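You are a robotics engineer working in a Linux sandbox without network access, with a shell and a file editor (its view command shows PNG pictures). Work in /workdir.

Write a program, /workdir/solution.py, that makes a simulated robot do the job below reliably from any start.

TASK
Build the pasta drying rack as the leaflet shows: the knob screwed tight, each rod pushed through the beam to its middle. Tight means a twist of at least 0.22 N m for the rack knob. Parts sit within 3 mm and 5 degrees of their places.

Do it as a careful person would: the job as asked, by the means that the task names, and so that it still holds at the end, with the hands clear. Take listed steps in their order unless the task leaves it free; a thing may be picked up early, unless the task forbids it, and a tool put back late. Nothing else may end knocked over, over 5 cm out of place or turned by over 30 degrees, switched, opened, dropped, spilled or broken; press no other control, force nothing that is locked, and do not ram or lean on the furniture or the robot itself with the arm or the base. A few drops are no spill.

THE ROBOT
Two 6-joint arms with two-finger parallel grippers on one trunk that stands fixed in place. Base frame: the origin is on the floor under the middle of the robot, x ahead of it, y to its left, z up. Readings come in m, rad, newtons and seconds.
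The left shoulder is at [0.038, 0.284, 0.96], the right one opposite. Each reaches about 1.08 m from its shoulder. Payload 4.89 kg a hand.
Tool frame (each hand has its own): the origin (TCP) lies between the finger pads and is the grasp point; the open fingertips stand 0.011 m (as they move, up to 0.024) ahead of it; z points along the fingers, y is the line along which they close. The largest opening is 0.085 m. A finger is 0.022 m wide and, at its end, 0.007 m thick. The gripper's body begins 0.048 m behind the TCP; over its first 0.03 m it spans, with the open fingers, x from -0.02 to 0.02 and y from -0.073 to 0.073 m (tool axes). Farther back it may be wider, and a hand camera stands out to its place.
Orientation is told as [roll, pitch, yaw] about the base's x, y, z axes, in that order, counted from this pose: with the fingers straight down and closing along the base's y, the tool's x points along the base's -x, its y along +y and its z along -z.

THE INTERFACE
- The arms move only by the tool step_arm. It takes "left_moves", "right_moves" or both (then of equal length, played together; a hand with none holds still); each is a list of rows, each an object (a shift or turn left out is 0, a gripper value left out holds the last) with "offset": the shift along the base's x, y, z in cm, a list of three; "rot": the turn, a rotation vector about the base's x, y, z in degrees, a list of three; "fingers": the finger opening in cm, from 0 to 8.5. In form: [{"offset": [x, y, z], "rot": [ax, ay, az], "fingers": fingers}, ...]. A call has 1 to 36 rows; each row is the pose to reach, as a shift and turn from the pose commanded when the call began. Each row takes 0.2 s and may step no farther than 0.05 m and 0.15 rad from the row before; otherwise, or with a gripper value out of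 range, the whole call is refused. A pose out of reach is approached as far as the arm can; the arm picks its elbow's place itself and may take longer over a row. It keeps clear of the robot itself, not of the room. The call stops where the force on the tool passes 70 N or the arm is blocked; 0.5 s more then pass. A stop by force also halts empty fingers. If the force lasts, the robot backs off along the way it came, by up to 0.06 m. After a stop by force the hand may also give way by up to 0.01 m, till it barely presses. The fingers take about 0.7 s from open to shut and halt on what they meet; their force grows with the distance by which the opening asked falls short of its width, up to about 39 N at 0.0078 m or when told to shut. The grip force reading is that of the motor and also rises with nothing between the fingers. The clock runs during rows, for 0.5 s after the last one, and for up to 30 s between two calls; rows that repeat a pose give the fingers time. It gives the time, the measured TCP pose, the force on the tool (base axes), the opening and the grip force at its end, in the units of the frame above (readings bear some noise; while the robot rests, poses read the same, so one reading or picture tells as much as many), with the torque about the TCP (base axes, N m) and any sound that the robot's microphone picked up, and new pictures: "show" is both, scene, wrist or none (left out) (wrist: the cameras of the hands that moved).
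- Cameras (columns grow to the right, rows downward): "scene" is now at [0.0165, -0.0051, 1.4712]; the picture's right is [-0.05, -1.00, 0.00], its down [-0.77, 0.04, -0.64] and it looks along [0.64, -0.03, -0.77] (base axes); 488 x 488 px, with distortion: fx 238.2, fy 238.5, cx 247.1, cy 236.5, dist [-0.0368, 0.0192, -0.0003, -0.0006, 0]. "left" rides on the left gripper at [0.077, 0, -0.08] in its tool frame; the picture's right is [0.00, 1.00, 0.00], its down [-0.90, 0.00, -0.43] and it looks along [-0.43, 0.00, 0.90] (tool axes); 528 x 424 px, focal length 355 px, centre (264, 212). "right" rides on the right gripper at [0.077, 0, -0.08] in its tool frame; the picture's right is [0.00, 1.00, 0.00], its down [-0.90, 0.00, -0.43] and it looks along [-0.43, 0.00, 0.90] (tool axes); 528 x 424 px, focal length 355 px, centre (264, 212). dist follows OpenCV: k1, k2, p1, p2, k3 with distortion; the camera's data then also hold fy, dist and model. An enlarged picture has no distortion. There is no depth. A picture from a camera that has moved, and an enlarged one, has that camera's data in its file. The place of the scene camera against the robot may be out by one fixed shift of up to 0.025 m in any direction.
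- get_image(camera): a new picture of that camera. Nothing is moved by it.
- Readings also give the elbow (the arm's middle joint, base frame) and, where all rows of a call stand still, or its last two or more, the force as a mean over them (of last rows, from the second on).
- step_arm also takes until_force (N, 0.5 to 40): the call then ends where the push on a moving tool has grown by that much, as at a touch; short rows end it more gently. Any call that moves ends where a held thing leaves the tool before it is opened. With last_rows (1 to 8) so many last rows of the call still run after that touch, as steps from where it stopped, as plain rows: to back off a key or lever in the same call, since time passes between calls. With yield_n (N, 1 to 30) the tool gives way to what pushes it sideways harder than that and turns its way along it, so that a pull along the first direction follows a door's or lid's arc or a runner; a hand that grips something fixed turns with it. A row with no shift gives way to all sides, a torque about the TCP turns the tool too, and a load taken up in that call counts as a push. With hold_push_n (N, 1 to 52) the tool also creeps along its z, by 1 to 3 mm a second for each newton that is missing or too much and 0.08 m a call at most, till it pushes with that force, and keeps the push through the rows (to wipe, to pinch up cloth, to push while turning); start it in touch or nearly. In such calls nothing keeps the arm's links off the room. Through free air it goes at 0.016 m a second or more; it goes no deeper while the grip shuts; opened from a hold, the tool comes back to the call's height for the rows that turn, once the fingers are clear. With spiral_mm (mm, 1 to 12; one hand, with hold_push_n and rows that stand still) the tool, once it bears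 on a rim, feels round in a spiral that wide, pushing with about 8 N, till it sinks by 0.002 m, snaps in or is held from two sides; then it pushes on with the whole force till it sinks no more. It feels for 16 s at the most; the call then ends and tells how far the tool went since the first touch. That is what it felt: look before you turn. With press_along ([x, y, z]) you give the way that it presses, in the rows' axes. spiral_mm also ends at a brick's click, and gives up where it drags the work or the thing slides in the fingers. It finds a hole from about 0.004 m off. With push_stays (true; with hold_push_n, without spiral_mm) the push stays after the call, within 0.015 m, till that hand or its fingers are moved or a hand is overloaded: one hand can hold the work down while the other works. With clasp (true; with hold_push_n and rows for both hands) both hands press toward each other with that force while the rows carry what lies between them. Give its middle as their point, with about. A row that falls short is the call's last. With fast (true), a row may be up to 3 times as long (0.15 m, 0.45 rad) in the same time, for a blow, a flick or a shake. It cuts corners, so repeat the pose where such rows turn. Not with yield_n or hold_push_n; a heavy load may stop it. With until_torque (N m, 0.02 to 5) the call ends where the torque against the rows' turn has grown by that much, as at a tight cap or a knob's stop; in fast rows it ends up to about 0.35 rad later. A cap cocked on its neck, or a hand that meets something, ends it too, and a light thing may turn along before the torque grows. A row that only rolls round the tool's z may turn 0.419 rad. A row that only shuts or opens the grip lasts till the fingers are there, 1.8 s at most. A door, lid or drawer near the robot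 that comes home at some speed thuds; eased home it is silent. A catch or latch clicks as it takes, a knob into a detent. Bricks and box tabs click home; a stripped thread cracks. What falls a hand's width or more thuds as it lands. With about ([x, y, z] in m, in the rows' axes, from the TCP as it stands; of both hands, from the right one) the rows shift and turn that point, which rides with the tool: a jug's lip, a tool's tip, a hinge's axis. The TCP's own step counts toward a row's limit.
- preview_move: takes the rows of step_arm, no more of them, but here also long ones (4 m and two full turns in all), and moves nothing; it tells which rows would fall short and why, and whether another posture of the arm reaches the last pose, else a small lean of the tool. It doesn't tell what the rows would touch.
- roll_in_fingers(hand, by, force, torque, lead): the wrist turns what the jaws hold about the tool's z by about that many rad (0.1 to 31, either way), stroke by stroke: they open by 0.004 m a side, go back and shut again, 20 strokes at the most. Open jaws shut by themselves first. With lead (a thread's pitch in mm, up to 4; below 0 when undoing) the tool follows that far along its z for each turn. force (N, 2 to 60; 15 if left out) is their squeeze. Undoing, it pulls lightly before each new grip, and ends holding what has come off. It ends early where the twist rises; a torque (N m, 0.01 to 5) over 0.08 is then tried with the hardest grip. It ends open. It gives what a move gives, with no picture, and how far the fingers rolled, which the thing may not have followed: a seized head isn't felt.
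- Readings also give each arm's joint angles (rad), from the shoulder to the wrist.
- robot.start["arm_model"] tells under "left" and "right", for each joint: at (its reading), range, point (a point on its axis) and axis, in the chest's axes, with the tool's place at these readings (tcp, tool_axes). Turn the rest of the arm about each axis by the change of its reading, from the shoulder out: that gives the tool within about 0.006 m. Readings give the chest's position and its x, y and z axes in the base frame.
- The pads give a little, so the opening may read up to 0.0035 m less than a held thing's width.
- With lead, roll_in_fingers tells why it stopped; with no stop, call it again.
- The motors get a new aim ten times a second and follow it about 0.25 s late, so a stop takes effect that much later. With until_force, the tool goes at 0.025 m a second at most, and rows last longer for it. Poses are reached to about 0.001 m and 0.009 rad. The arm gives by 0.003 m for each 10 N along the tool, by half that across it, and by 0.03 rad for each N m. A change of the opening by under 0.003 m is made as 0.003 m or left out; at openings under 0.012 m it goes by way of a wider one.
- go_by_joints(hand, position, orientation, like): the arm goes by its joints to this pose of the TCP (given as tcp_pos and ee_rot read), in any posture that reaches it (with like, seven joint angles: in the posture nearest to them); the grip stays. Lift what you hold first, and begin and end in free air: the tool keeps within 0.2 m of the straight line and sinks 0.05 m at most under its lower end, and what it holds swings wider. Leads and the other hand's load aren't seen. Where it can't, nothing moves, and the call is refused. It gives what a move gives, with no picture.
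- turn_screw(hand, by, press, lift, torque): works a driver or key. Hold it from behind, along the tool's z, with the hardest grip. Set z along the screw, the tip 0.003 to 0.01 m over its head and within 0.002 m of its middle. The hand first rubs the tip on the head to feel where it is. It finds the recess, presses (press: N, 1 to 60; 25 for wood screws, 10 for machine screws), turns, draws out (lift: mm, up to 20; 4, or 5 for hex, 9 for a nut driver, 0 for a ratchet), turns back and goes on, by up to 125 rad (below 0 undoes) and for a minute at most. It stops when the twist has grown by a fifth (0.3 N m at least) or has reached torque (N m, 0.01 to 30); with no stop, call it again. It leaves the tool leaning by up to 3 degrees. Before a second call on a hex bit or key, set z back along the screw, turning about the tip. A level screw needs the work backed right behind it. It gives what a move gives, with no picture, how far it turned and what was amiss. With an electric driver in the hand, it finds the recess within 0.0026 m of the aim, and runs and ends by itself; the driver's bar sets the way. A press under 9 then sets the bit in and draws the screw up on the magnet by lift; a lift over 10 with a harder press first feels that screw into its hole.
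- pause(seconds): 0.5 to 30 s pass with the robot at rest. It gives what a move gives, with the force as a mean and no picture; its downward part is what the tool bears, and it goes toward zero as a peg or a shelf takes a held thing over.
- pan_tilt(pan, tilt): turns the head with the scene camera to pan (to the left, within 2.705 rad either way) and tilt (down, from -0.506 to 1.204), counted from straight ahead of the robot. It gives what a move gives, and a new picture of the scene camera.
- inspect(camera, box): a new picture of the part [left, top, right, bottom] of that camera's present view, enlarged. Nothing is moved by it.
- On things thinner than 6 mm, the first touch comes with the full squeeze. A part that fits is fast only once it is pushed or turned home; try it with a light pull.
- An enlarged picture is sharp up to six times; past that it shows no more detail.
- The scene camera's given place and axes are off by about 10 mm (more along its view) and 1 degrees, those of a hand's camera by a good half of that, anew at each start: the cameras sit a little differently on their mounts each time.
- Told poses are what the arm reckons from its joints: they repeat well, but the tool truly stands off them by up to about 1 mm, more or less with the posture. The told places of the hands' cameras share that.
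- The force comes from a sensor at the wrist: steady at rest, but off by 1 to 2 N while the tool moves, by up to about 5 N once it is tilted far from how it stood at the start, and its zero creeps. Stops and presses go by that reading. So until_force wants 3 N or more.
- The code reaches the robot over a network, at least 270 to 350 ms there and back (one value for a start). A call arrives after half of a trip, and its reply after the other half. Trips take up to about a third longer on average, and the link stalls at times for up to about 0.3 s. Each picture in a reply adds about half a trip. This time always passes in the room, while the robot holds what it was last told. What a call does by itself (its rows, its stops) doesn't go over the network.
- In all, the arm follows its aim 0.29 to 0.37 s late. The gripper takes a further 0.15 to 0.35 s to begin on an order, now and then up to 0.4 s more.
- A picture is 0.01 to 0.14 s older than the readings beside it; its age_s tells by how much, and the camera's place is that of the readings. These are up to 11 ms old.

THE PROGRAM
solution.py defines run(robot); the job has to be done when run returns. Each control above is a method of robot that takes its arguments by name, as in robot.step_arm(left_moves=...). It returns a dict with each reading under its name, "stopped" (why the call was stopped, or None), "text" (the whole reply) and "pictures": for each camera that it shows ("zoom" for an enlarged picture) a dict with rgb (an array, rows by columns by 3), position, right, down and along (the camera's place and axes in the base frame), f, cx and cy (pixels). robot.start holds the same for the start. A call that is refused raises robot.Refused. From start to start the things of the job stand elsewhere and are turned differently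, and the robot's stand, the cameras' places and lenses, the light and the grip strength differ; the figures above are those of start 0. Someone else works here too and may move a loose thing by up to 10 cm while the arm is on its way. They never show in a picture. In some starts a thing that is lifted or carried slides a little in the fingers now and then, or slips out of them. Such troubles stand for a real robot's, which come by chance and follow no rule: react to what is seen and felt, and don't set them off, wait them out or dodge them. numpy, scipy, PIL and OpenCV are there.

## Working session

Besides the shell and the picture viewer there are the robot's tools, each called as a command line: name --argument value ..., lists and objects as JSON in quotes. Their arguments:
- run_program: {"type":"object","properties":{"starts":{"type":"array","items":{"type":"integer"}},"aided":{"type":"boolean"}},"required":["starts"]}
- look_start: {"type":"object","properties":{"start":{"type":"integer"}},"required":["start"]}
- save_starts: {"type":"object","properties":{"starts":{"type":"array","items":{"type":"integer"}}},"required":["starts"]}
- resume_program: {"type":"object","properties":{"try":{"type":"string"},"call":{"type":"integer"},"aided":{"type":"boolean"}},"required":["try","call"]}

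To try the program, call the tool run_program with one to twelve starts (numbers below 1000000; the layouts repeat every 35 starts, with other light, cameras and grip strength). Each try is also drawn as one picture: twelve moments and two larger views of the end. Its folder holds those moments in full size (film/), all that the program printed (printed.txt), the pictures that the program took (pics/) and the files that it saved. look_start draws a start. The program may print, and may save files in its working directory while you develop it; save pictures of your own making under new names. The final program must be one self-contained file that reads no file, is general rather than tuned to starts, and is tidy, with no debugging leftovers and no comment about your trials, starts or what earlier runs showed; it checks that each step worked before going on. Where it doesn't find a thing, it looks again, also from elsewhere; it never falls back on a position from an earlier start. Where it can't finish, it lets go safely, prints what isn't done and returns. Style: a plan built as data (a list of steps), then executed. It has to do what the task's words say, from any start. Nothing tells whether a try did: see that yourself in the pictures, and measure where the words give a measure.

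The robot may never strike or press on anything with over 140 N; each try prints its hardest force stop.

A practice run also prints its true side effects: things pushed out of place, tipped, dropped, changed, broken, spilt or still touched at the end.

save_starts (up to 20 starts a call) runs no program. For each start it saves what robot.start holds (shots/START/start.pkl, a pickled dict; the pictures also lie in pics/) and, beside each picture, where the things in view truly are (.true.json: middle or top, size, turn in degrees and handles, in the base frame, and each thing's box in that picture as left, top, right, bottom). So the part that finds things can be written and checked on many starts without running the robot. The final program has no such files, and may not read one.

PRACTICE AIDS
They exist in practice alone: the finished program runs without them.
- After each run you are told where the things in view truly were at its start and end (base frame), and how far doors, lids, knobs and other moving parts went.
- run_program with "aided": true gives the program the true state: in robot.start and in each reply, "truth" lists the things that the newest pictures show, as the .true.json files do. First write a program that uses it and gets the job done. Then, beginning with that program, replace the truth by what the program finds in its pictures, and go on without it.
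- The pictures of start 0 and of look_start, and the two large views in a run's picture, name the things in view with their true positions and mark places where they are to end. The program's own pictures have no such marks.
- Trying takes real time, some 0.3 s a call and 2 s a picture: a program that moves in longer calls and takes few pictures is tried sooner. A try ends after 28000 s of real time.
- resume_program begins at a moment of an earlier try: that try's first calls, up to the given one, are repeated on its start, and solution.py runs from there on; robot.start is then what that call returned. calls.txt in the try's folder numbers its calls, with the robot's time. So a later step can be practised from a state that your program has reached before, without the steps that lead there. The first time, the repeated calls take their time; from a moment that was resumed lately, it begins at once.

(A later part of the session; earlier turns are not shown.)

```bash
cd /workdir; sed -n 921,1330p solution.py
```

```text
def greenness(rgb):
    red, green, blue = np.moveaxis(rgb, -1, 0)
    return np.clip((green - np.maximum(red, blue)) / (green + red + 10), -0.01, 0.06)


def plan_view(views, height, shade=greenness):
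    """The shade of each cell of the table's plan at this height, most of all as the nearest view has it; NaN if unseen."""
    points = np.dstack([GRID, np.full(GRID.shape[:2], height)])
    total, weights = np.zeros((2, *GRID.shape[:2]))
    for view in views:
        image = shade(view.smooth)
        for screen in view.screens:
            box = corners([screen])
            if apply(inv(view.camera), box)[:, 2].min() > 0.005:
                cv2.fillConvexPoly(image, cv2.convexHull(np.round(view.pixels(box)).astype(np.int32)), np.nan)
        seen = cv2.remap(image, view.pixels(points).astype(np.float32), None, cv2.INTER_LINEAR, borderValue=np.nan)
        weight = np.isfinite(seen) * norm(points - view.camera[:3, 3], axis=2) ** -12
        total, weights = total + weight * np.nan_to_num(seen), weights + weight
    return (total / np.where(weights > 0, weights, np.nan)).astype(np.float32)


def table_edges(views, top):
    """The lines (normal and offset) that bound the green table top."""
    green = plan_view(views, top)
    patches = cv2.connectedComponents(cv2.erode((green > 0.015).astype(np.uint8), np.ones((3, 3))))[1]
    sure = np.bincount(patches[green > 0.04], minlength=patches.max() + 1)
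    sure[0] = 0
    return ConvexHull(GRID[(sure > 0.15 * sure.max())[patches]]).equations


def stencil(kind, yaw, halo):
    """Weights that answer to the thing's footprint and, by the weight of the halo, to bare table all round it."""
    half = int(norm(corners(kind.blocks)[:, :2], axis=1).max() / CELL) + 6
    cells = np.stack(np.meshgrid(*[CELL * np.arange(-half, half + 1)] * 2, indexing="ij"), -1) @ turn(Z, yaw)[:2, :2]
    if kind.period:
        out = np.min([np.max(np.abs(cells - b.frame[:2, 3]) - b.half[:2], -1) for b in kind.blocks], 0)
    else:
        out = norm(cells, axis=-1) - kind.width / 2
    inside, around = np.clip(0.5 - out / CELL, 0, 1), np.clip(2 - np.abs(out - 0.009) / CELL, 0, 1)
    return (inside / inside.sum() - halo * around / around.sum()).astype(np.float32) / (1 + halo)


def solidity(views, height):
    return np.nan_to_num(1 - 2 * np.clip(plan_view(views, height) / 0.05, 0, 1))


def likely_places(kind, plan, level, edges, count, halo=1):
    """The poses at which the plan looks most like the thing, and how much."""
    on_table = np.max(GRID @ edges[:, :2].T + edges[:, 2], -1) < -0.015
    yaws = np.arange(0, kind.period or 1, 2.5 if kind is ROD else 4)
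    answers = np.stack([cv2.filter2D(plan * on_table, -1, stencil(kind, yaw, halo), borderType=cv2.BORDER_CONSTANT) for yaw in yaws])
    best = answers.max(0) * on_table
    for _ in range(count):
        cell = np.unravel_index(best.argmax(), best.shape)
        at = pose((*GRID[cell], level)) @ turn(Z, yaws[answers[:, cell[0], cell[1]].argmax()])
        yield at, best[cell]
        local = (GRID - GRID[cell]) @ at[:2, :2]
        best[np.all(np.abs(local) < np.maximum(0.7 * kind.blocks[0].half[:2], 0.015), -1)] = 0


def flattened(thing, top):
    """The pose nearest to a thing's in which it lies flat on the table or, a rod, on its rest."""
    levels = top + np.array([ROD_RADIUS, RAIL_TOP] if thing.kind is ROD else [thing.kind.level])
    level = min(levels, key=lambda z: abs(z - thing.pose[2, 3]))
    return pose((*thing.pose[:2, 3], level)) @ turn(Z, heading(thing.pose[:, 0]))


def lies_flat(thing, top):
    return norm(corners(thing.blocks()) - corners(placed(flattened(thing, top), thing.kind.blocks)), axis=1).max() < 0.0045


def overlaps(thing, others):
    frame, half = thing.blocks()[0]
    axis = carried(frame, np.linspace(-1, 1, 21)[:, None] * (half[0], 0, 0, 0))
    return np.mean(clearance(axis[:, None], [b for other in others for b in other.blocks()]) < 0.001) > 0.4


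def glimpse(kind, views, at, known):
    """Fits a thing that lies flat at about this pose, in the view that shows most of it beside the known things."""
    screens = [b for thing in known if {kind, thing.kind} != {ROD, REST} for b in thing.blocks(0.005)]
    view = max((view.behind(screens) for view in views),
               key=lambda v: len(visible_outline(v, kind.outline, at)[0]) ** 2 / norm((v.camera - at)[:3, 3]))
    return fit(kind.outline, [view], at, (0.01, 0.01, 0.01 if kind in (BASE, ROD) else 0, 0, 0, 3 if kind.period else 0), 0.007)


def still_there(thing, views, top, others):
    fitted = glimpse(thing.kind, views, thing.pose, others)
    distance, angle = gap(fitted.pose, thing.pose)
    return lies_flat(thing, top) and fitted.support > PLAUSIBLE and distance < 0.01 and angle < 3


def find(kind, views, top, edges, known, count):
    """Up to so many things of this kind that the views show lying flat beside the known ones."""
    screens = [b for thing in known if {kind, thing.kind} != {ROD, REST} for b in thing.blocks(0.005)]
    ends = [np.eye(4)] + [shift(x=POST_TOP) @ turn(Z, 180)] * (kind is POST)
    level = top + (ROD_RADIUS + RAIL_TOP) / 2 if kind is ROD else top + kind.level
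    plan = solidity([view.behind(screens) for view in views], level + kind.blocks[0].frame[2, 3] + 0.7 * kind.blocks[0].half[2])
    candidates, found = [], []
    for at, likeness in likely_places(kind, plan, level, edges, count + 3):
        fitted = max((glimpse(kind, views, at @ end, known) for end in ends), key=lambda f: (f.support - 0.5) * f.count)
        if likeness > 0.4 and fitted.support > PLAUSIBLE:
            candidates.append((likeness * fitted.support, Thing(kind, fitted.pose)))
    for _, thing in sorted(candidates, key=lambda entry: -entry[0]):
        if kind is not BASE:
            thing.pose = flattened(thing, top)
        if not overlaps(thing, known + found):
            found.append(thing)
    return found[:count]


def opened(plan, size):
    """The plan without what is narrower than this."""
    return cv2.morphologyEx(plan, cv2.MORPH_OPEN, cv2.getStructuringElement(cv2.MORPH_ELLIPSE, (int(size / CELL) | 1,) * 2))


def suspects(kind, views, top, edges, known):
    """Where a part may lie that isn't clear of all else: narrow things on the green, dark or pale spots anywhere."""
    views = [view.behind(b for thing in known if kind.period or thing.kind is not BASE for b in thing.blocks(0.003)) for view in views]
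    if kind.period:
        plan = solidity(views, top + 0.015)
        plan[opened(plan, 2 * kind.blocks[0].half[1] + 0.02) > -0.5] = 0
    else:
        plan = plan_view(views, top + 0.03, lambda rgb: np.log(20 + rgb[..., 2]) * (1 if kind is SPACER else -1))
        plan = np.nan_to_num(plan, nan=np.nanmedian(plan))
        plan = opened(plan, 0.4 * kind.width) - opened(plan, 2 * kind.width)
    plan *= (GRID[..., 0] < FAR) & (np.abs(GRID[..., 1]) < 0.65)
    return [at for at, _ in likely_places(kind, plan, top + kind.level, edges, 4, not kind.period)]


ATTITUDES = {POST: [np.eye(4), turn(Z, 180)], BEAM: [turn(X, roll) for roll in (0, 90, 180, 270)],
             KNOB: [np.eye(4), turn(Y, 180)] + [turn(Z, yaw) @ turn(Y, tilt) for yaw in range(0, 360, 45) for tilt in (55, 90, 135)]}


def recognise(kind, views, at, known):
    """The part that lies about here or somewhat higher, in any attitude and maybe on others; None if there is none."""
    at = at @ kind.blocks[0].frame
    spread = (0.024, 0.008), (0.015, 0.003), (0.024, 0.004), None, (12, 2), (4, 2)
    moves = shift(z=0.02) @ (lattice(*spread) if kind.period else lattice((0.021, 0.003), (0.021, 0.003), spread[2]))
    core = np.linspace(-0.8, 0.8, 5)[:, None] * (kind.blocks[0].half[0] * bool(kind.period), 0, 0, 0)
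    moves = moves[clearance(carried(at @ moves, core), [b for thing in known for b in thing.blocks()]) > 0.001]
    freedom = (0.005, 0.003, 0.003, 5 * (kind is not ROD), 2, 2) if kind.period else (0.003, 0.003, 0.003, 12, 12, 12)
    blur = np.clip(0.001 * pixels_per_metre(views[0], kind.outline, at), 1.5, 8)
    fits = []
    for attitude in ATTITUDES.get(kind, [np.eye(4)]) if len(moves) else []:
        own = attitude @ inv(kind.blocks[0].frame)
        for start in sweep(views, moved(kind.outline, own), at, moves, blur, 8 if kind is ROD else 4 if kind.period else 2, 120):
            fitted = fit(moved(kind.outline, own), views, start, freedom, 0.003)
            backed = fitted.support > 0.75 or kind is ROD and fitted.quality > 0.6
            if backed and fitted.count > 60 and not overlaps(Thing(kind, fitted.pose @ own), known):
                fits.append(fitted._replace(pose=fitted.pose @ own))
    return Thing(kind, max(fits, key=lambda f: f.support + f.weakest).pose) if fits else None


# ---------------------------------------------------------------- the rack, and how its parts are held

@dataclass(eq=False)
class Seat:
    """A part's place in the rack. The rack's frame lies on top of the post, x along the beam."""
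    kind: Kind
    pose: np.ndarray
    side: str = "left"   # the hand that brings the part
    entry: float = 0.0   # how far over its place the part meets the socket or the stud
    hover: float = 0.0   # how far over that it is aimed
    rest: float = 0.0    # how far over its place it comes to rest
    drop: float = 0.002  # from how far over that it may be let go

    def blocks(self, rack, grow=0.0):
        return placed(rack @ self.pose, self.kind.blocks, grow)


STUD, DECK = STUD_TOP - POST_TOP, BEAM_TOP - NOTCH_DEPTH
BASE_SEAT = Seat(BASE, shift(z=-POST_TOP - SOCKET_FLOOR))
POST_SEAT = Seat(POST, shift(z=-POST_TOP) @ turn(Y, -90), entry=BOSS_TOP - SOCKET_FLOOR, hover=0.012)
BEAM_SEAT = Seat(BEAM, shift(z=-NOTCH_DEPTH), entry=STUD + NOTCH_DEPTH, hover=0.008)
SPACER_SEAT = Seat(SPACER, shift(z=DECK) @ turn(Z, 30), entry=STUD - DECK, hover=0.015, drop=0.012)
KNOB_SEAT = Seat(KNOB, shift(z=DECK + SPACER_TOP) @ turn(Z, 30), entry=STUD - DECK - SPACER_TOP, hover=0.015, rest=0.006)
ROD_SEATS = [Seat(ROD, shift(x, 0, HOLE_HEIGHT - NOTCH_DEPTH) @ turn(Z, 90), "right") for x in HOLES]
SEATS = [BASE_SEAT, POST_SEAT, BEAM_SEAT, SPACER_SEAT, KNOB_SEAT, *ROD_SEATS]

HOVER, LIFT, SIDE_STEP = 0.08, 0.06, 0.05
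SAG = 0.06   # room under a carried rod, in case that it droops
STAND_OFF = 0.042   # how near to the beam's middle the fingers come with a rod
TOP_VIEW = hand_pose((-0.04, 0, 0.14), 0, -20)   # of the left hand on the rack
ROD_VIEW = hand_pose((-0.089, 0, 0.126), 0, -25)   # of the right hand on a rod in its seat
SQUARE_VIEW = hand_pose((0, -0.13, 0.17), 90, -14)   # of the right hand on the beam and the base
STEADY_HOLD = hand_pose((0, 0, -0.1), 0, -80)   # of the left hand on the post, under the beam
ROD_WAY = [(-0.08, 0.11), (-0.16, 0.06), (-0.16, -0.009), (-0.143, -0.009)]   # along and over the hole's axis


def before(seat):
    return SEATS[:SEATS.index(seat)]


def rack_outline(seats):
    """The edges near the top of the post, with these parts in their seats."""
    def crown_outline(eye):
        out = []
        for seat in seats:
            edges = moved(seat.kind.outline, seat.pose)(eye)
            others = [b for other in seats if other is not seat for b in other.blocks(np.eye(4), -0.0002)]
            out.append(edges[(edges[:, 2] > -0.03) & ~hidden(edges[:, :3], eye, others)])
        return np.vstack(out)
    return crown_outline


def stations(seat, rack, tool):
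    """The poses that the tool, at this pose on the part, passes on its way into the seat and out again."""
    home = rack @ seat.pose @ tool
    if seat.kind is ROD:
        *way, home = [rack @ seat.pose @ shift(x, 0, z) @ tool for x, z in ROD_WAY + [(-STAND_OFF, 0)]]
    else:
        way = [shift(z=seat.entry + seat.hover) @ home @ shift(y=side * SIDE_STEP) for side in (1, -1)]
    return np.array(way + [home, home @ shift(z=-LIFT)])


Grasp = namedtuple("Grasp", "tool opening cost")


def grasps(kind, point, fingers, leans, yaws=(0,), offsets=(0,)):
    """Poses of the tool in a part's frame. fingers: how low their tips reach and their opening, from roomy to tight."""
    out = []
    for (rank, (floor, opening)), lean, yaw, offset in product(enumerate(fingers), leans, yaws, offsets):
        tool = hand_pose(point + offset * X, yaw, lean)
        balls = carried(tool, hand_balls(kind.width))
        tool = tool @ shift(z=(np.min(balls[:, 2] - balls[:, 3]) - floor) / -tool[2, 2])
        out.append(Grasp(tool, opening, 2 * rank + abs(lean) / 25 + 60 * abs(offset)))
    return out


def tipped(kind, degrees, up=Z):
    """The change of a part's pose as it tips by so much on the table: a long one about its length."""
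    middle, half = kind.blocks[0]
    axes = turn(X if kind.period else Y, degrees)
    rise = (np.abs(up @ axes[:3, :3]) - np.abs(up)) @ half * (kind is not ROD)
    return pose(rise * up) @ middle @ axes @ inv(middle)


LEANS = (0, -15, -28, 15, 30, 45, 60)
ROLLS = {ROD: range(-40, 41, 10), POST: (0, 25, -25), BEAM: (0, 18, -18, 28, -28)}
FINGERS = {BASE: [(0.0225, OPEN)], POST: [(-0.009, 0.045), (-0.003, 0.033)], BEAM: [(0.008, 0.045), (0.013, 0.034)],
           SPACER: [(0.001, 0.04), (0.001, 0.033)], KNOB: [(0.006, 0.05), (0.009, 0.042)],
           ROD: [(-0.0138, 0.028), (-0.009, 0.024), (-0.004, 0.02)]}
TO_CARRY = {BASE: grasps(BASE, 0.028 * Z, FINGERS[BASE], LEANS[:5]),
            POST: grasps(POST, 0.12 * X, FINGERS[POST], LEANS, (0, 180)),
            BEAM: grasps(BEAM, 0.02 * Z, FINGERS[BEAM], LEANS),
            SPACER: grasps(SPACER, 0.011 * Z, FINGERS[SPACER] + [(0.004, 0.032)], LEANS),
            KNOB: grasps(KNOB, 0.016 * Z, FINGERS[KNOB], LEANS),
            ROD: grasps(ROD, 0 * X, FINGERS[ROD][-1:], LEANS, offsets=(0, 0.05, -0.05, 0.09, -0.09))}
TO_BUILD = {POST: grasps(POST, 0.08 * X, FINGERS[POST][:1], (45,)),
            BEAM: grasps(BEAM, 0.02 * Z, FINGERS[BEAM], (0, -10)),
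            SPACER: grasps(SPACER, 0.004 * Z, FINGERS[SPACER], (0, -15)),
            KNOB: grasps(KNOB, 0.016 * Z, FINGERS[KNOB], (0,)),
            ROD: grasps(ROD, 0 * X, FINGERS[ROD], (-32,))}
# A fallen knob is turned about the line on which the fingers close. A fallen beam is taken by its top edges and set
# down tipped so far that it falls on its next face. STAGES: the tilts at which to set them down, the best first.
TO_RIGHT = {KNOB: [Grasp(hand_pose(0.0145 * Z, 0, lean) @ shift(z=0.006 - fingertip(KNOB.width)), 0.046, 0)
                   for lean in range(-180, 180, 15)],
            BEAM: [grasp._replace(tool=inv(tipped(BEAM, roll)) @ grasp.tool)
                   for roll, floor, opening in ((0, 0.013, 0.04), (90, 0.018, 0.036), (-90, 0.018, 0.036), (180, 0.022, 0.032))
                   for grasp in grasps(BEAM, 0.02 * Z, [(floor, opening)], LEANS[:5], offsets=(0.026, -0.026, 0.07, -0.07))]}
STAGES = {KNOB: (0, 90), BEAM: (0, 34, 124, 90, 180)}


def spins(kind, up=Z):
    """The turns under which a lying part can be taken, and what speaks against each.

    A long part that lies far off is taken with the hand leaning sideways; a square one then tips up as the fingers shut.
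    """
    turns, costs = [], []
    for yaw, roll in product(np.arange(0, 360, kind.period or 15), ROLLS.get(kind, [0])):
        turns.append(turn(Z, yaw) @ tipped(kind, roll, up @ turn(Z, yaw)[:3, :3]))
        costs.append(abs(roll) / (25 if kind is ROD else 5))
    return np.array(turns), np.array(costs)


# ---------------------------------------------------------------- the work place

PARKS = {"left": hand_pose((0.5, 0.55, 1.1)), "right": hand_pose((0.5, -0.55, 1.1))}
FIRST_GUESS_OF_TOP = 0.74


class Bench:
    """The two hands, and what is known of the table and the things on it."""

    def __init__(self, robot):
        readings = dict(robot.start)
        self.hands = {side: Hand(robot, readings, side) for side in PARKS}
        self.top, self.edges, self.back = FIRST_GUESS_OF_TOP, None, FAR + 0.04
        self.loose, self.built, self.rack = [], [], None

    def lying(self, kind):
        return [thing for thing in self.loose if thing.kind is kind]

    def place(self, seat):
        return self.rack @ seat.pose

    def open_seats(self):
        return [seat for seat in SEATS if seat not in self.built]

    def things(self, without=None):
        """All known things, loose or built."""
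        return [thing for thing in self.loose if thing is not without] + [Thing(s.kind, self.place(s)) for s in self.built]

    def lacking(self, kind):
        """How many things of this kind are neither built nor known to lie about."""
        return sum(seat.kind is kind for seat in self.open_seats()) + (kind is REST) - len(self.lying(kind))

    def strays(self):
        """The loose things that have fallen over or on others, the highest first."""
        return sorted((thing for thing in self.loose if not lies_flat(thing, self.top)), key=lambda thing: -thing.pose[2, 3])

    def furniture(self):
        return [block((0.5, -1.2, 0.6), (1.5, 1.2, self.top - 0.003)), block((self.back, -1.2, 0.6), (1.5, 1.2, 1.3)),
                block((0.6, 0.7, 0.6), (1.5, 1.2, 1.0)), block((0.6, -0.8, 0.6), (1.5, -1.2, 1.0))]

    def blocks(self, without=None, grow=0.0):
        """The blocks of all loose and built parts but this one."""
        return ([b for thing in self.loose if thing is not without for b in thing.blocks(grow)]
                + [b for seat in self.built if seat is not without for b in seat.blocks(self.rack, grow)])

    def surroundings(self, thing):
        """What a hand has to keep clear of at a loose thing; the fingers may come down to what a stray one lies on."""
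        return self.furniture() + placed(shift(z=-0.004 * (thing in self.strays())), self.blocks(thing))

    def steadying_arm(self, rack):
        left = self.hands["left"]
        return left.blocks(left.arm.solve([rack @ STEADY_HOLD])[0][0])

    def surroundings_at(self, seat, thing, berth=0.015, steadied=True):
        """The same by the time that this seat's turn has come."""
        gone = {other.kind for other in before(seat) if other not in self.built} - {ROD}
        others = [b for other in self.loose if other is not thing and other.kind not in gone for b in other.blocks()]
        rack = [b for other in before(seat) for b in other.blocks(self.rack, berth * (other is not BASE_SEAT))]
        return self.furniture() + others + rack + (self.steadying_arm(self.rack) if steadied and seat.kind is ROD else [])

    def clutter(self):
        """Blocks that cover all places where a part may be, for as long as these aren't known."""
        seats = self.open_seats()[:1] if self.built else []
        return [block((0.5, -1.2, 0.6), (1.5, 1.2, self.top + 0.05))] + [b for seat in seats for b in seat.blocks(self.rack)]

    def go(self, side, tool, opening=None, avoid=()):
        """Brings a hand to a pose, with the other one out of the way."""
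        (other,) = PARKS.keys() - {side}
        if not self.hands[other].steadying:
            self.park(other)
        self.travel(side, tool, opening, avoid)
        return self.hands[side]

    def travel(self, side, tool, opening=None, avoid=()):
        hand, (other,) = self.hands[side], [hand for hand in self.hands.values() if hand.side != side]
        if hand.steadying:
            hand.let_go(0.06)
        table = block((0.5, -1.2, 0.6), (1.5, 1.2, self.top))
        hand.travel(tool, [table, *self.furniture(), *self.blocks(), *other.blocks(other.angles), *avoid], opening)

    def park(self, side):
        if gap(self.hands[side].tool, PARKS[side])[0] > 0.02:
            self.travel(side, PARKS[side], OPEN)

    def inside(self, points):
        """How far each set of points keeps within the table's edges."""
        return -np.max(points[..., :2] @ self.edges[:, :2].T + self.edges[:, 2], (-1, -2))

    def take_stock(self, views):
        """The first time, finds all things in the views; later, follows the rack and forgets what isn't where it lay."""
        first = self.edges is None
        self.edges = table_edges(views, self.top)
        if self.built:
            for base in find(BASE, views, self.top, self.edges, self.things()[len(self.loose) + 1:], 1):
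                rack = self.rack_on(flattened(base, self.top))
                distance, angle = gap(rack, self.rack)
                if distance > 0.006 or angle > 3:
                    self.rack = rack
        self.loose = [thing for thing in self.loose if still_there(thing, views, self.top, self.things(thing))]
        for kind in filter(self.lacking, KINDS if first else [REST]):
            for thing in find(kind, views, self.top, self.edges, self.things(), self.lacking(kind)):
                self.top = thing.pose[2, 3] if kind is BASE else self.top
                self.note(thing)

    def note(self, thing):
        self.loose.append(thing)
        self.back = max(self.back, corners(thing.blocks())[:, 0].max() + 0.03)

    def rack_on(self, base):
        """The rack's frame over a base at this pose, turned as nearly as can be like the present one."""
        return min(base @ spins(BASE)[0] @ inv(BASE_SEAT.pose), key=lambda rack: gap(rack, self.rack)[1])


# ---------------------------------------------------------------- planning

Pick = namedtuple("Pick", "cost side thing spin grasp goal")


def efforts(hand, places, grasp, blocks):
    """For each of a part's poses: how awkward it is to take the part or to leave it there."""
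    tools = places @ grasp.tool
    out = hand.effort(tools, grasp.opening, blocks)
    for further, opening in ((tools @ shift(z=-HOVER), OPEN), (shift(z=LIFT) @ tools, grasp.opening)):
        good = np.isfinite(out)
        if good.any():
            out[good] = np.maximum(out[good], hand.effort(further[good], opening, blocks))
    return out


def plan_take(bench, side, thing, grasp, blocks):
    turns, costs = spins(thing.kind, thing.pose[2, :3])
    costs = costs + grasp.cost + efforts(bench.hands[side], thing.pose @ turns, grasp, blocks)
    for tool in bench.hands[side].in_vain:
        costs += 5 * (norm((thing.pose @ turns @ grasp.tool - tool) * (0.02, 0.02, 0.02, 1), axis=(1, 2)) < 0.005)
    return Pick(costs.min(), side, thing, turns[costs.argmin()], grasp, None)
```

```bash
cd /workdir; sed -n 1331,1720p solution.py
```

```text
def cheapest(picks):
    return min((pick for pick in picks if np.isfinite(pick.cost)), key=lambda pick: pick.cost, default=None)


def serves(bench, seat, rack, tool, opening):
    """Does the seat's hand, at this pose on its part, get it into a rack that stands there?"""
    blocks = bench.furniture() + [b for other in before(seat) for b in other.blocks(rack, -0.003)]
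    return np.isfinite(bench.hands[seat.side].effort(stations(seat, rack, tool), opening, blocks, 0)).all()


def grasps_into(bench, seat, rack):
    return [grasp for grasp in TO_BUILD[seat.kind] if serves(bench, seat, rack, grasp.tool, grasp.opening)]


def workable(bench, rack):
    """Do the hands reach all that there is to do on a rack that stands there?"""
    holds = rack @ np.array([TOP_VIEW, STEADY_HOLD @ shift(z=-HOVER), STEADY_HOLD])
    return (np.isfinite(bench.hands["left"].effort(holds, OPEN, bench.furniture())).all()
            and all(grasps_into(bench, seat, rack) for seat in SEATS[1:]))


def due(bench, kind):
    """The parts to choose from. A rod that has left the rest goes first, since the growing rack may cover it."""
    return [thing for thing in bench.lying(kind) if thing.pose[2, 3] < bench.top + 0.011] or bench.lying(kind)


def plan_fetch(bench, seat):
    """The best way to take a part for this seat from where it lies, or None."""
    usable = grasps_into(bench, seat, bench.rack)
    return cheapest(plan_take(bench, seat.side, thing, grasp, bench.surroundings_at(seat, thing))
                    for thing in due(bench, seat.kind) for grasp in usable)


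def free_spots(bench, kind, without, near):
    """Poses at which such a thing lies clear of all else and of the rack's site, and what speaks against each."""
    middle = kind.blocks[0].frame[0, 3] * X
    grid = lattice((0.21, 0.03), (0.6, 0.03), None, None, None, (180, 15 if kind.period else 30))
    spots = shift(0.8, 0, bench.top + kind.level) @ grid @ pose(-middle)
    ends = carried(spots, fill(kind.blocks, 1.0))
    inside = np.where(ends[..., 0].max(1) < FAR, bench.inside(ends), 0)
    spots, inside = spots[inside > 0.025], inside[inside > 0.025]
    site = BASE_SEAT.blocks(bench.rack) if kind is not BASE and bench.rack is not None else []
    apart = clearance(carried(spots, fill(kind.blocks, 0.03)), bench.blocks(without) + site)
    away = norm((spots @ pose(middle))[:, :2, 3] - near[:2], axis=1)
    costs = 40 * np.maximum(0.06 - apart, 0) + 30 * np.maximum(0.06 - inside, 0) + 5 * away
    return spots[apart > 0.03], costs[apart > 0.03]


def plan_put(hand, grasp, goals, costs, blocks):
    """The cost of the best of these goals for a thing that is held so, and that goal."""
    order = np.argsort(costs)[:np.count_nonzero(np.isfinite(costs))]
    if not len(order):
        return np.inf, None
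    order = np.unique(order[(np.linspace(0, 1, 300) ** 2 * (len(order) - 1)).round().astype(int)])
    costs = costs[order] + efforts(hand, goals[order], grasp, blocks)
    return costs.min(), goals[order][costs.argmin()] if np.isfinite(costs.min()) else None


def plan_carry(bench, thing, goals, costs):
    """The best way to bring a thing to one of the goals, or None. The hand keeps well off the rack where it can."""
    roomy, tight = (bench.surroundings(thing) + [b for seat in bench.built[1:] for b in seat.blocks(bench.rack, berth)]
                    for berth in (0.015, 0.004))
    usable = TO_RIGHT[thing.kind] if thing.kind in TO_RIGHT and thing in bench.strays() else TO_CARRY[thing.kind]
    for blocks in [roomy, tight][:len(bench.built) or 1]:
        takes, best = [plan_take(bench, side, thing, grasp, blocks) for side in bench.hands for grasp in usable], None
        for take in sorted(takes, key=lambda pick: pick.cost):
            if np.isfinite(take.cost) and (best is None or take.cost + costs.min() < best.cost):
                cost, goal = plan_put(bench.hands[take.side], take.grasp, goals, costs, roomy)
                best = cheapest([take._replace(cost=take.cost + cost, goal=goal), *filter(None, [best])])
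        if best:
            return best
    return None


def plan_handy(bench, thing):
    """A way to lay a part where its hand can take it for the rack, or at least carry it on; else toward the rack."""
    seat = next(seat for seat in bench.open_seats() if seat.kind is thing.kind)
    spots, costs = free_spots(bench, thing.kind, thing, thing.blocks()[0].frame[:3, 3])
    if not len(spots):
        return None
    direct = grasps_into(bench, seat, bench.rack)
    direct = direct[-1:] if thing.kind is ROD else direct[:1]
    elsewhere = np.where(norm((spots - thing.pose)[:, :3, 3], axis=1) < 0.05, np.inf, 0)
    for usable, berth, ban in ((direct, 0.05, 0), (direct, 0.025, elsewhere), (TO_CARRY[thing.kind][::5], 0.02, elsewhere)):
        blocks = bench.surroundings_at(seat, thing, berth, usable is direct)
        ease = np.min([efforts(bench.hands[seat.side], spots, grasp, blocks) for grasp in usable], 0, initial=np.inf)
        pick = plan_carry(bench, thing, spots, costs + ease + ban)
        if pick:
            return pick
    return plan_carry(bench, thing, spots, costs + elsewhere + 10 * norm((spots - bench.rack)[:, :2, 3], axis=1))


def plan_rehouse(bench, thing):
    """A way to make a part handy or, where the fingers don't get at it, to move one of its neighbours."""
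    neighbours = [other for other in bench.loose if other is not thing and other.kind not in (BASE, REST)
                  and clearance(fill(other.blocks()), thing.blocks()) < 0.03]
    return next(filter(None, (plan_handy(bench, part) for part in [thing] + neighbours)), None)


def plan_right(bench, thing):
    """A way to lay a stray part flat on a free spot or, where that takes more than one go, to turn it nearer to that."""
    spots, costs = free_spots(bench, thing.kind, thing, thing.blocks()[0].frame[:3, 3])
    picks = []
    for stage, tilt in enumerate(STAGES.get(thing.kind, [0]) if len(spots) else []):
        goals = np.vstack([spots @ tipped(thing.kind, degrees) for degrees in (tilt, -tilt)])
        averted = (1 + goals[:, 0, 2]) * (thing.kind is KNOB)   # a lying knob is best taken with its top toward the robot
        picks.append(plan_carry(bench, thing, goals, np.tile(costs, 2) + stage * (4 + 3 * averted)))
    return cheapest(filter(None, picks))


def plan_looks(bench, hand, thing):
    """The cost of the best two poses from which the hand's camera sees a thing from unlike sides, and these poses."""
    middle, points = thing.blocks()[0].frame, fill(thing.blocks(), 0.03)[:, :3] + 0.02 * Z
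    tools = np.array([hand_pose(middle[:3, 3], yaw, lean) @ shift(z=-away)
                      for yaw, lean, away in product(range(0, 360, 20), range(-30, 61, 15), (0.12, 0.18, 0.26))])
    costs = hand.effort(tools, OPEN, bench.surroundings(None) + bench.clutter(), 0.02)
    ways = (tools @ hand.mount - middle)[:, :3, 3]
    view, screens = View(hand.lens, None), bench.blocks(grow=-0.002)
    for k in np.flatnonzero(np.isfinite(costs)):
        view.camera, view.screens = tools[k] @ hand.mount, screens + placed(tools[k], finger_screens(OPEN))
        costs[k] += 5 * norm(ways[k]) - 10 * np.mean(view.sees(points))
    ways = (ways / norm(ways, axis=1)[:, None] @ middle[:3, :3])[:, bool(thing.kind.period):]
    apart = norm(ways[:, None] - ways, axis=2)
    pairs = np.where(apart > 0.25, costs[:, None] + costs - 20 * np.minimum(apart, 0.5), np.inf)
    return pairs.min(), tools[list(np.unravel_index(pairs.argmin(), pairs.shape))]


# ---------------------------------------------------------------- handling

def locate(bench, hand, thing, rise=0.0005):
    """Measures a loose thing from close by."""
    view = hand.look(thing.blocks(0.01)).behind(bench.blocks(thing))
    level = pose(thing.pose[:3, 3]) @ turn(Z, heading(thing.pose[:, 0]))
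    own, tilt = inv(level) @ thing.pose, 0.5 if thing.kind is ROD else 0
    pointed = thing.kind.period or abs(own[2, 2]) < 0.9
    fitted = track(moved(thing.kind.outline, own), [view], level, (0.005, 0.005, rise, 0, tilt, 2 if pointed else 0), 0.005,
                   lattice((0.012, 0.002), (0.012, 0.002), None, None, None, (4, 1) if pointed else None))
    if min(fitted.support, fitted.weakest + 0.2) < PLAUSIBLE:
        raise Trouble(f"the {thing.kind.name} isn't where it lay")
    thing.pose = fitted.pose @ own


def examine(bench, kind, at):
    """Looks at a place from two sides. Returns the part that lies there, in whatever attitude, or None."""
    plans = {side: plan_looks(bench, hand, Thing(kind, at)) for side, hand in bench.hands.items()}
    side = min(plans, key=lambda side: plans[side][0])
    if not np.isfinite(plans[side][0]):
        return None
    tall = [b for b in bench.blocks() if corners([b])[:, 2].max() > at[2, 3] + 0.1]
    views = [bench.go(side, tool, OPEN, bench.clutter()).look(placed(at, kind.blocks, 0.03)).behind(tall) for tool in plans[side][1]]
    return recognise(kind, views, at, bench.things())


def close_on(hand, kind, place, grasp):
    """Lowers the fingers round a part and shuts them."""
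    tool = place @ grasp.tool
    hand.way_out = tool @ shift(z=-LIFT)
    hand.in_vain.append(tool)
    if gap(hand.target, tool)[0] > 0.04 or abs(hand.opening - grasp.opening) > 0.003:
        hand.glide(tool @ shift(z=-0.035), opening=grasp.opening)
    if hand.straight(tool, rest=2, until_force=6):
        if gap(hand.tool, tool)[0] > 0.004:
            raise Trouble(f"the fingers met something on their way to the {kind.name}")
        hand.glide(hand.target @ shift(z=-0.001))
    hand.set_fingers(0)
    half = kind.blocks[0].half
    if abs(hand.opening - kind.width * np.abs(grasp.tool[:3, 1]) @ half / half[1]) > 0.003:
        hand.set_fingers(grasp.opening)
        raise Trouble(f"the fingers missed the {kind.name}")
    hand.in_vain.pop()
    miss = (inv(tool) @ hand.tool)[:3, 3]
    hand.held, hand.grip, hand.home = kind, shift(-miss[0], 0, -miss[2]) @ inv(grasp.tool), place


def take(bench, pick):
    """Looks at a thing and picks it up, unless it lies too far off for the planned grasp. If it slides, it is laid back."""
    thing, planned = pick.thing, pick.thing.pose
    hand = bench.go(pick.side, planned @ pick.spin @ pick.grasp.tool @ shift(z=-HOVER), OPEN)
    bench.loose.remove(thing)
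    locate(bench, hand, thing, 0.002 if thing.kind is ROD else 0.0005)
    distance, angle = gap(planned, thing.pose)
    if distance > 0.008 or angle > 4:
        bench.loose.append(thing)
        return False
    close_on(hand, thing.kind, thing.pose @ pick.spin, pick.grasp)
    hand.way_out = shift(z=LIFT) @ hand.target
    hand.glide(hand.way_out, 0.012, rest=1)
    taken = hand.grip
    hand.regard()
    distance, angle = gap(taken, hand.grip)
    if (distance > 0.004 or angle > 6) and thing.pose[2, 2] > 0.9995:
        put(bench, pick.side, hand.home, pick.grasp.opening)
        bench.loose[-1] = thing
        return False
    return True


def put(bench, side, place, opening):
    """Sets the held thing down."""
    def tool(height):
        return shift(z=height) @ place @ inv(hand.grip)

    hand = bench.hands[side]
    bench.go(side, tool(0.05))
    hand.regard()
    hand.way_out = tool(0.05)
    if not hand.straight(tool(0.012), until_force=6):
        hand.straight(tool(-0.01), 0.002, until_force=4)
    bench.loose.append(Thing(hand.held, place))
    if (hand.tool @ hand.grip)[2, 3] > place[2, 3] + 0.012:
        raise Trouble(f"something lies where the {hand.held.name} is to go")
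    hand.let_go(opening)


def lay_down(bench, hand):
    """Lays the held thing back, or on another free spot; if the hand can't set it down flat, just where it is."""
    hand.regard()
    opening = min(OPEN, hand.held.width + 0.014)
    spots, costs = free_spots(bench, hand.held, None, hand.tool[:3, 3])
    if hand.home is not None:
        spots, costs, hand.home = np.vstack([[hand.home], spots]), np.r_[-1, costs], None
    grasp = Grasp(shift(z=0.004) @ inv(hand.grip), opening, 0)
    place = plan_put(hand, grasp, spots, costs, bench.surroundings(None))[1]
    if place is not None:
        put(bench, hand.side, place, opening)
    elif len(spots):
        way = spots[costs.argmin()][:3, 3] - (hand.tool @ hand.grip)[:3, 3]
        bench.go(hand.side, pose(way * (1, 1, 0)) @ hand.target)
        hand.straight(pose((way[2] - 0.02) * Z) @ hand.target, 0.005, until_force=4)
        hand.let_go(opening)


def carry(bench, pick):
    for side in PARKS.keys() - {pick.side}:
        bench.park(side)
    if take(bench, pick):
        put(bench, pick.side, pick.goal, pick.grasp.opening)


def rehouse(bench, things):
    pick = next(filter(None, (plan_rehouse(bench, thing) for thing in things)), None)
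    if not pick:
        raise Trouble(f"neither hand can move the {things[0].kind.name}")
    carry(bench, pick)


def fetch(bench, seat):
    """Takes a part for this seat. Returns the grasp, or None if it first had to be moved or seen anew."""
    if not grasps_into(bench, seat, bench.rack):
        raise Trouble("the rack stands out of reach")
    pick = plan_fetch(bench, seat)
    if not pick:
        return rehouse(bench, due(bench, seat.kind))
    if seat.kind is ROD:
        steady_rack(bench)
    return pick.grasp if take(bench, pick) else None


def regard(bench, seat, *views):
    """Measures how the part for this seat sits in the fingers, and makes sure that it can be brought in so."""
    hand = bench.hands[seat.side]
    if not hand.regard(*views):
        raise Trouble(f"the {seat.kind.name} isn't to be seen in the fingers")
    turned = min(gap(inv(grasp.tool), hand.grip)[1] for grasp in TO_BUILD[seat.kind])
    if turned > 25 or turned > 5 and not serves(bench, seat, bench.rack, inv(hand.grip), hand.opening):
        raise Trouble(f"the {seat.kind.name} has turned too far in the fingers")


def sight(bench, hand, over, outline, guess):
    """Measures something on top of the rack from both sides of a pose of the tool."""
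    views = []
    for side in (1, -1):
        hand.glide(over @ shift(y=side * SIDE_STEP), rest=3)
        view = hand.look(placed(bench.rack, [upright_block(0.025, 0.025, -0.015, 0.065)]))
        views.append(view.behind(hand.load(view.tool, 0.001)))
    fitted = track(outline, views, guess, (0.003, 0.003, 0.003, 0.2, 0.2, 1), 0.003, lattice(*[(0.012, 0.0015)] * 3))
    if fitted.support < PLAUSIBLE:
        raise Trouble("the top of the rack doesn't look as it should")
    return fitted.pose


def aim_at_socket(bench, seat, over):
    hand = bench.hands[seat.side]
    hand.glide(over, rest=3)
    views = [hand.look(), hand.look(placed(bench.place(POST_SEAT), [lying_block(0.015, 0.03, 0.06)]))]
    regard(bench, seat, views[1])
    fitted = track(BASE.outline, [view.behind(hand.load(view.tool, 0.001)) for view in views], bench.place(BASE_SEAT),
                   (0.003, 0.003, 0.002, 0.2, 0.2, 1), 0.003, lattice((0.012, 0.002), (0.012, 0.002)))
    if fitted.support < PLAUSIBLE:
        raise Trouble("the base isn't where it stood")
    bench.rack = fitted.pose @ inv(BASE_SEAT.pose)


def aim_at_stud(bench, seat, over):
    hand = bench.hands[seat.side]
    bench.rack = sight(bench, hand, over, rack_outline(bench.built), bench.rack)
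    hand.glide(over, rest=2)
    regard(bench, seat)


def lower(bench, seat):
    """Brings the held part over its seat and lowers it till it is home; where it catches, it aims anew."""
    def tool(height, aside=(0, 0)):
        return bench.rack @ shift(*aside, height) @ seat.pose @ inv(hand.grip)

    def height():
        return (inv(bench.rack) @ hand.tool @ hand.grip - seat.pose)[2, 3]

    hand, over = bench.hands[seat.side], seat.entry + seat.hover
    bench.go(seat.side, tool(over + 0.03) if seat is POST_SEAT else tool(over) @ shift(0, SIDE_STEP, -0.005))
    regard(bench, seat)
    for aside in 0.001 * np.array([(0, 0), (0, 0), (1, 0), (-1, 0), (0, 1), (0, -1), (2, 0), (-2, 0)]):
        (aim_at_socket if seat is POST_SEAT else aim_at_stud)(bench, seat, tool(over))
        hand.way_out = tool(over)
        hand.settle(tool(seat.entry + 0.003, aside), hand.grip[:3, 3], -Z)
        hand.straight(tool(-0.005, aside), 0.003, until_force=5)
        if seat.rest + 0.0015 < height() < seat.entry - 0.01:
            hand.straight(tool(-0.008, aside), 0.002, until_force=12)
        if seat is BEAM_SEAT:
            hand.regard(hand.look().behind(POST_SEAT.blocks(bench.rack, 0.002)[1:]))
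        if height() < seat.rest + seat.drop:
            return
        hand.glide(tool(over), 0.005)
    raise Trouble(f"the {seat.kind.name} doesn't go home")


def run_down(hand):
    """Screws the knob down till the twist rises, and draws the fingers back."""
    hand.held = None
    for _ in range(4):
        if hand.call("roll_in_fingers", hand=hand.side, by=25, lead=1.0, force=15, torque=0.08)["stopped"]:
            break
    hand.aim = hand.told
    hand.let_go(0.055)


TIGHT = 0.33   # N m; half as much again as is asked for
STEADYING_PUSH = 15   # N; keeps the rack from turning on the table


def wring(hand):
    """Turns the gripped knob in small steps till the twist says that it is tight."""
    def step(degrees, push=STEADYING_PUSH):
        hand.call("step_arm", **{f"{hand.side}_moves": [{"rot": [0, 0, -degrees]}] * 3}, hold_push_n=push)
        return float(hand.read("torque")[2])

    zero = (step(0) + step(0)) / 2
    twists, turned = [0.0, 0.0], 0.0
    while np.mean(twists[-2:]) < TIGHT and turned < 75:
        degrees = float(np.clip((TIGHT - max(twists)) / 0.03, 1.5, 8))
        turned += degrees
        twists.append(step(degrees) - zero)
    step(-1.5, 1)
    hand.aim = hand.told
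    return np.mean(twists[-2:]) >= TIGHT


def find_beam(bench, view, freedom=(0.005, 0.005, 0.002, 0.5, 0.5, 2), reach=0.005, least=-1):
    """Measures where the rack stands. A view with no more than the least count of points on the beam is passed over."""
    view = view.behind([b for seat in bench.built[3:] for b in seat.blocks(bench.rack, 0.001)])
    moves = lattice(*[(4 * spread, 0.002) if spread else None for spread in freedom[:2]], None, None, None, (3 * freedom[5], 1.5))
    fitted = track(BEAM.outline, [view], bench.place(BEAM_SEAT), freedom, reach, moves)
    if fitted.support > PLAUSIBLE:
        bench.rack = fitted.pose @ inv(BEAM_SEAT.pose)
    elif fitted.count > least:
        raise Trouble("the beam isn't where it was")


def steady_rack(bench):
    """The left hand takes hold of the post, so that the rack doesn't give way to the rods."""
    if bench.hands["left"].steadying:
        return
    find_beam(bench, bench.go("left", bench.rack @ TOP_VIEW, OPEN).look())
    hold = bench.rack @ STEADY_HOLD
    hand = bench.go("left", hold @ shift(z=-HOVER), 0.06)
    hand.way_out = hand.target
    if hand.straight(hold, 0.005, rest=2, until_force=3):
        raise Trouble("the fingers met something on their way to the post")
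    hand.steadying = True
    hand.set_fingers(0)
    if abs(hand.opening - POST.width) > 0.003:
        raise Trouble("the fingers missed the post")


def thread(bench, seat):
    """Aims the held rod at its hole and pushes it in as far as the fingers allow. Returns where its middle then is."""
    def tool(along, up=0.0):
        return bench.place(seat) @ shift(along, 0, up) @ inv(hand.grip)
```

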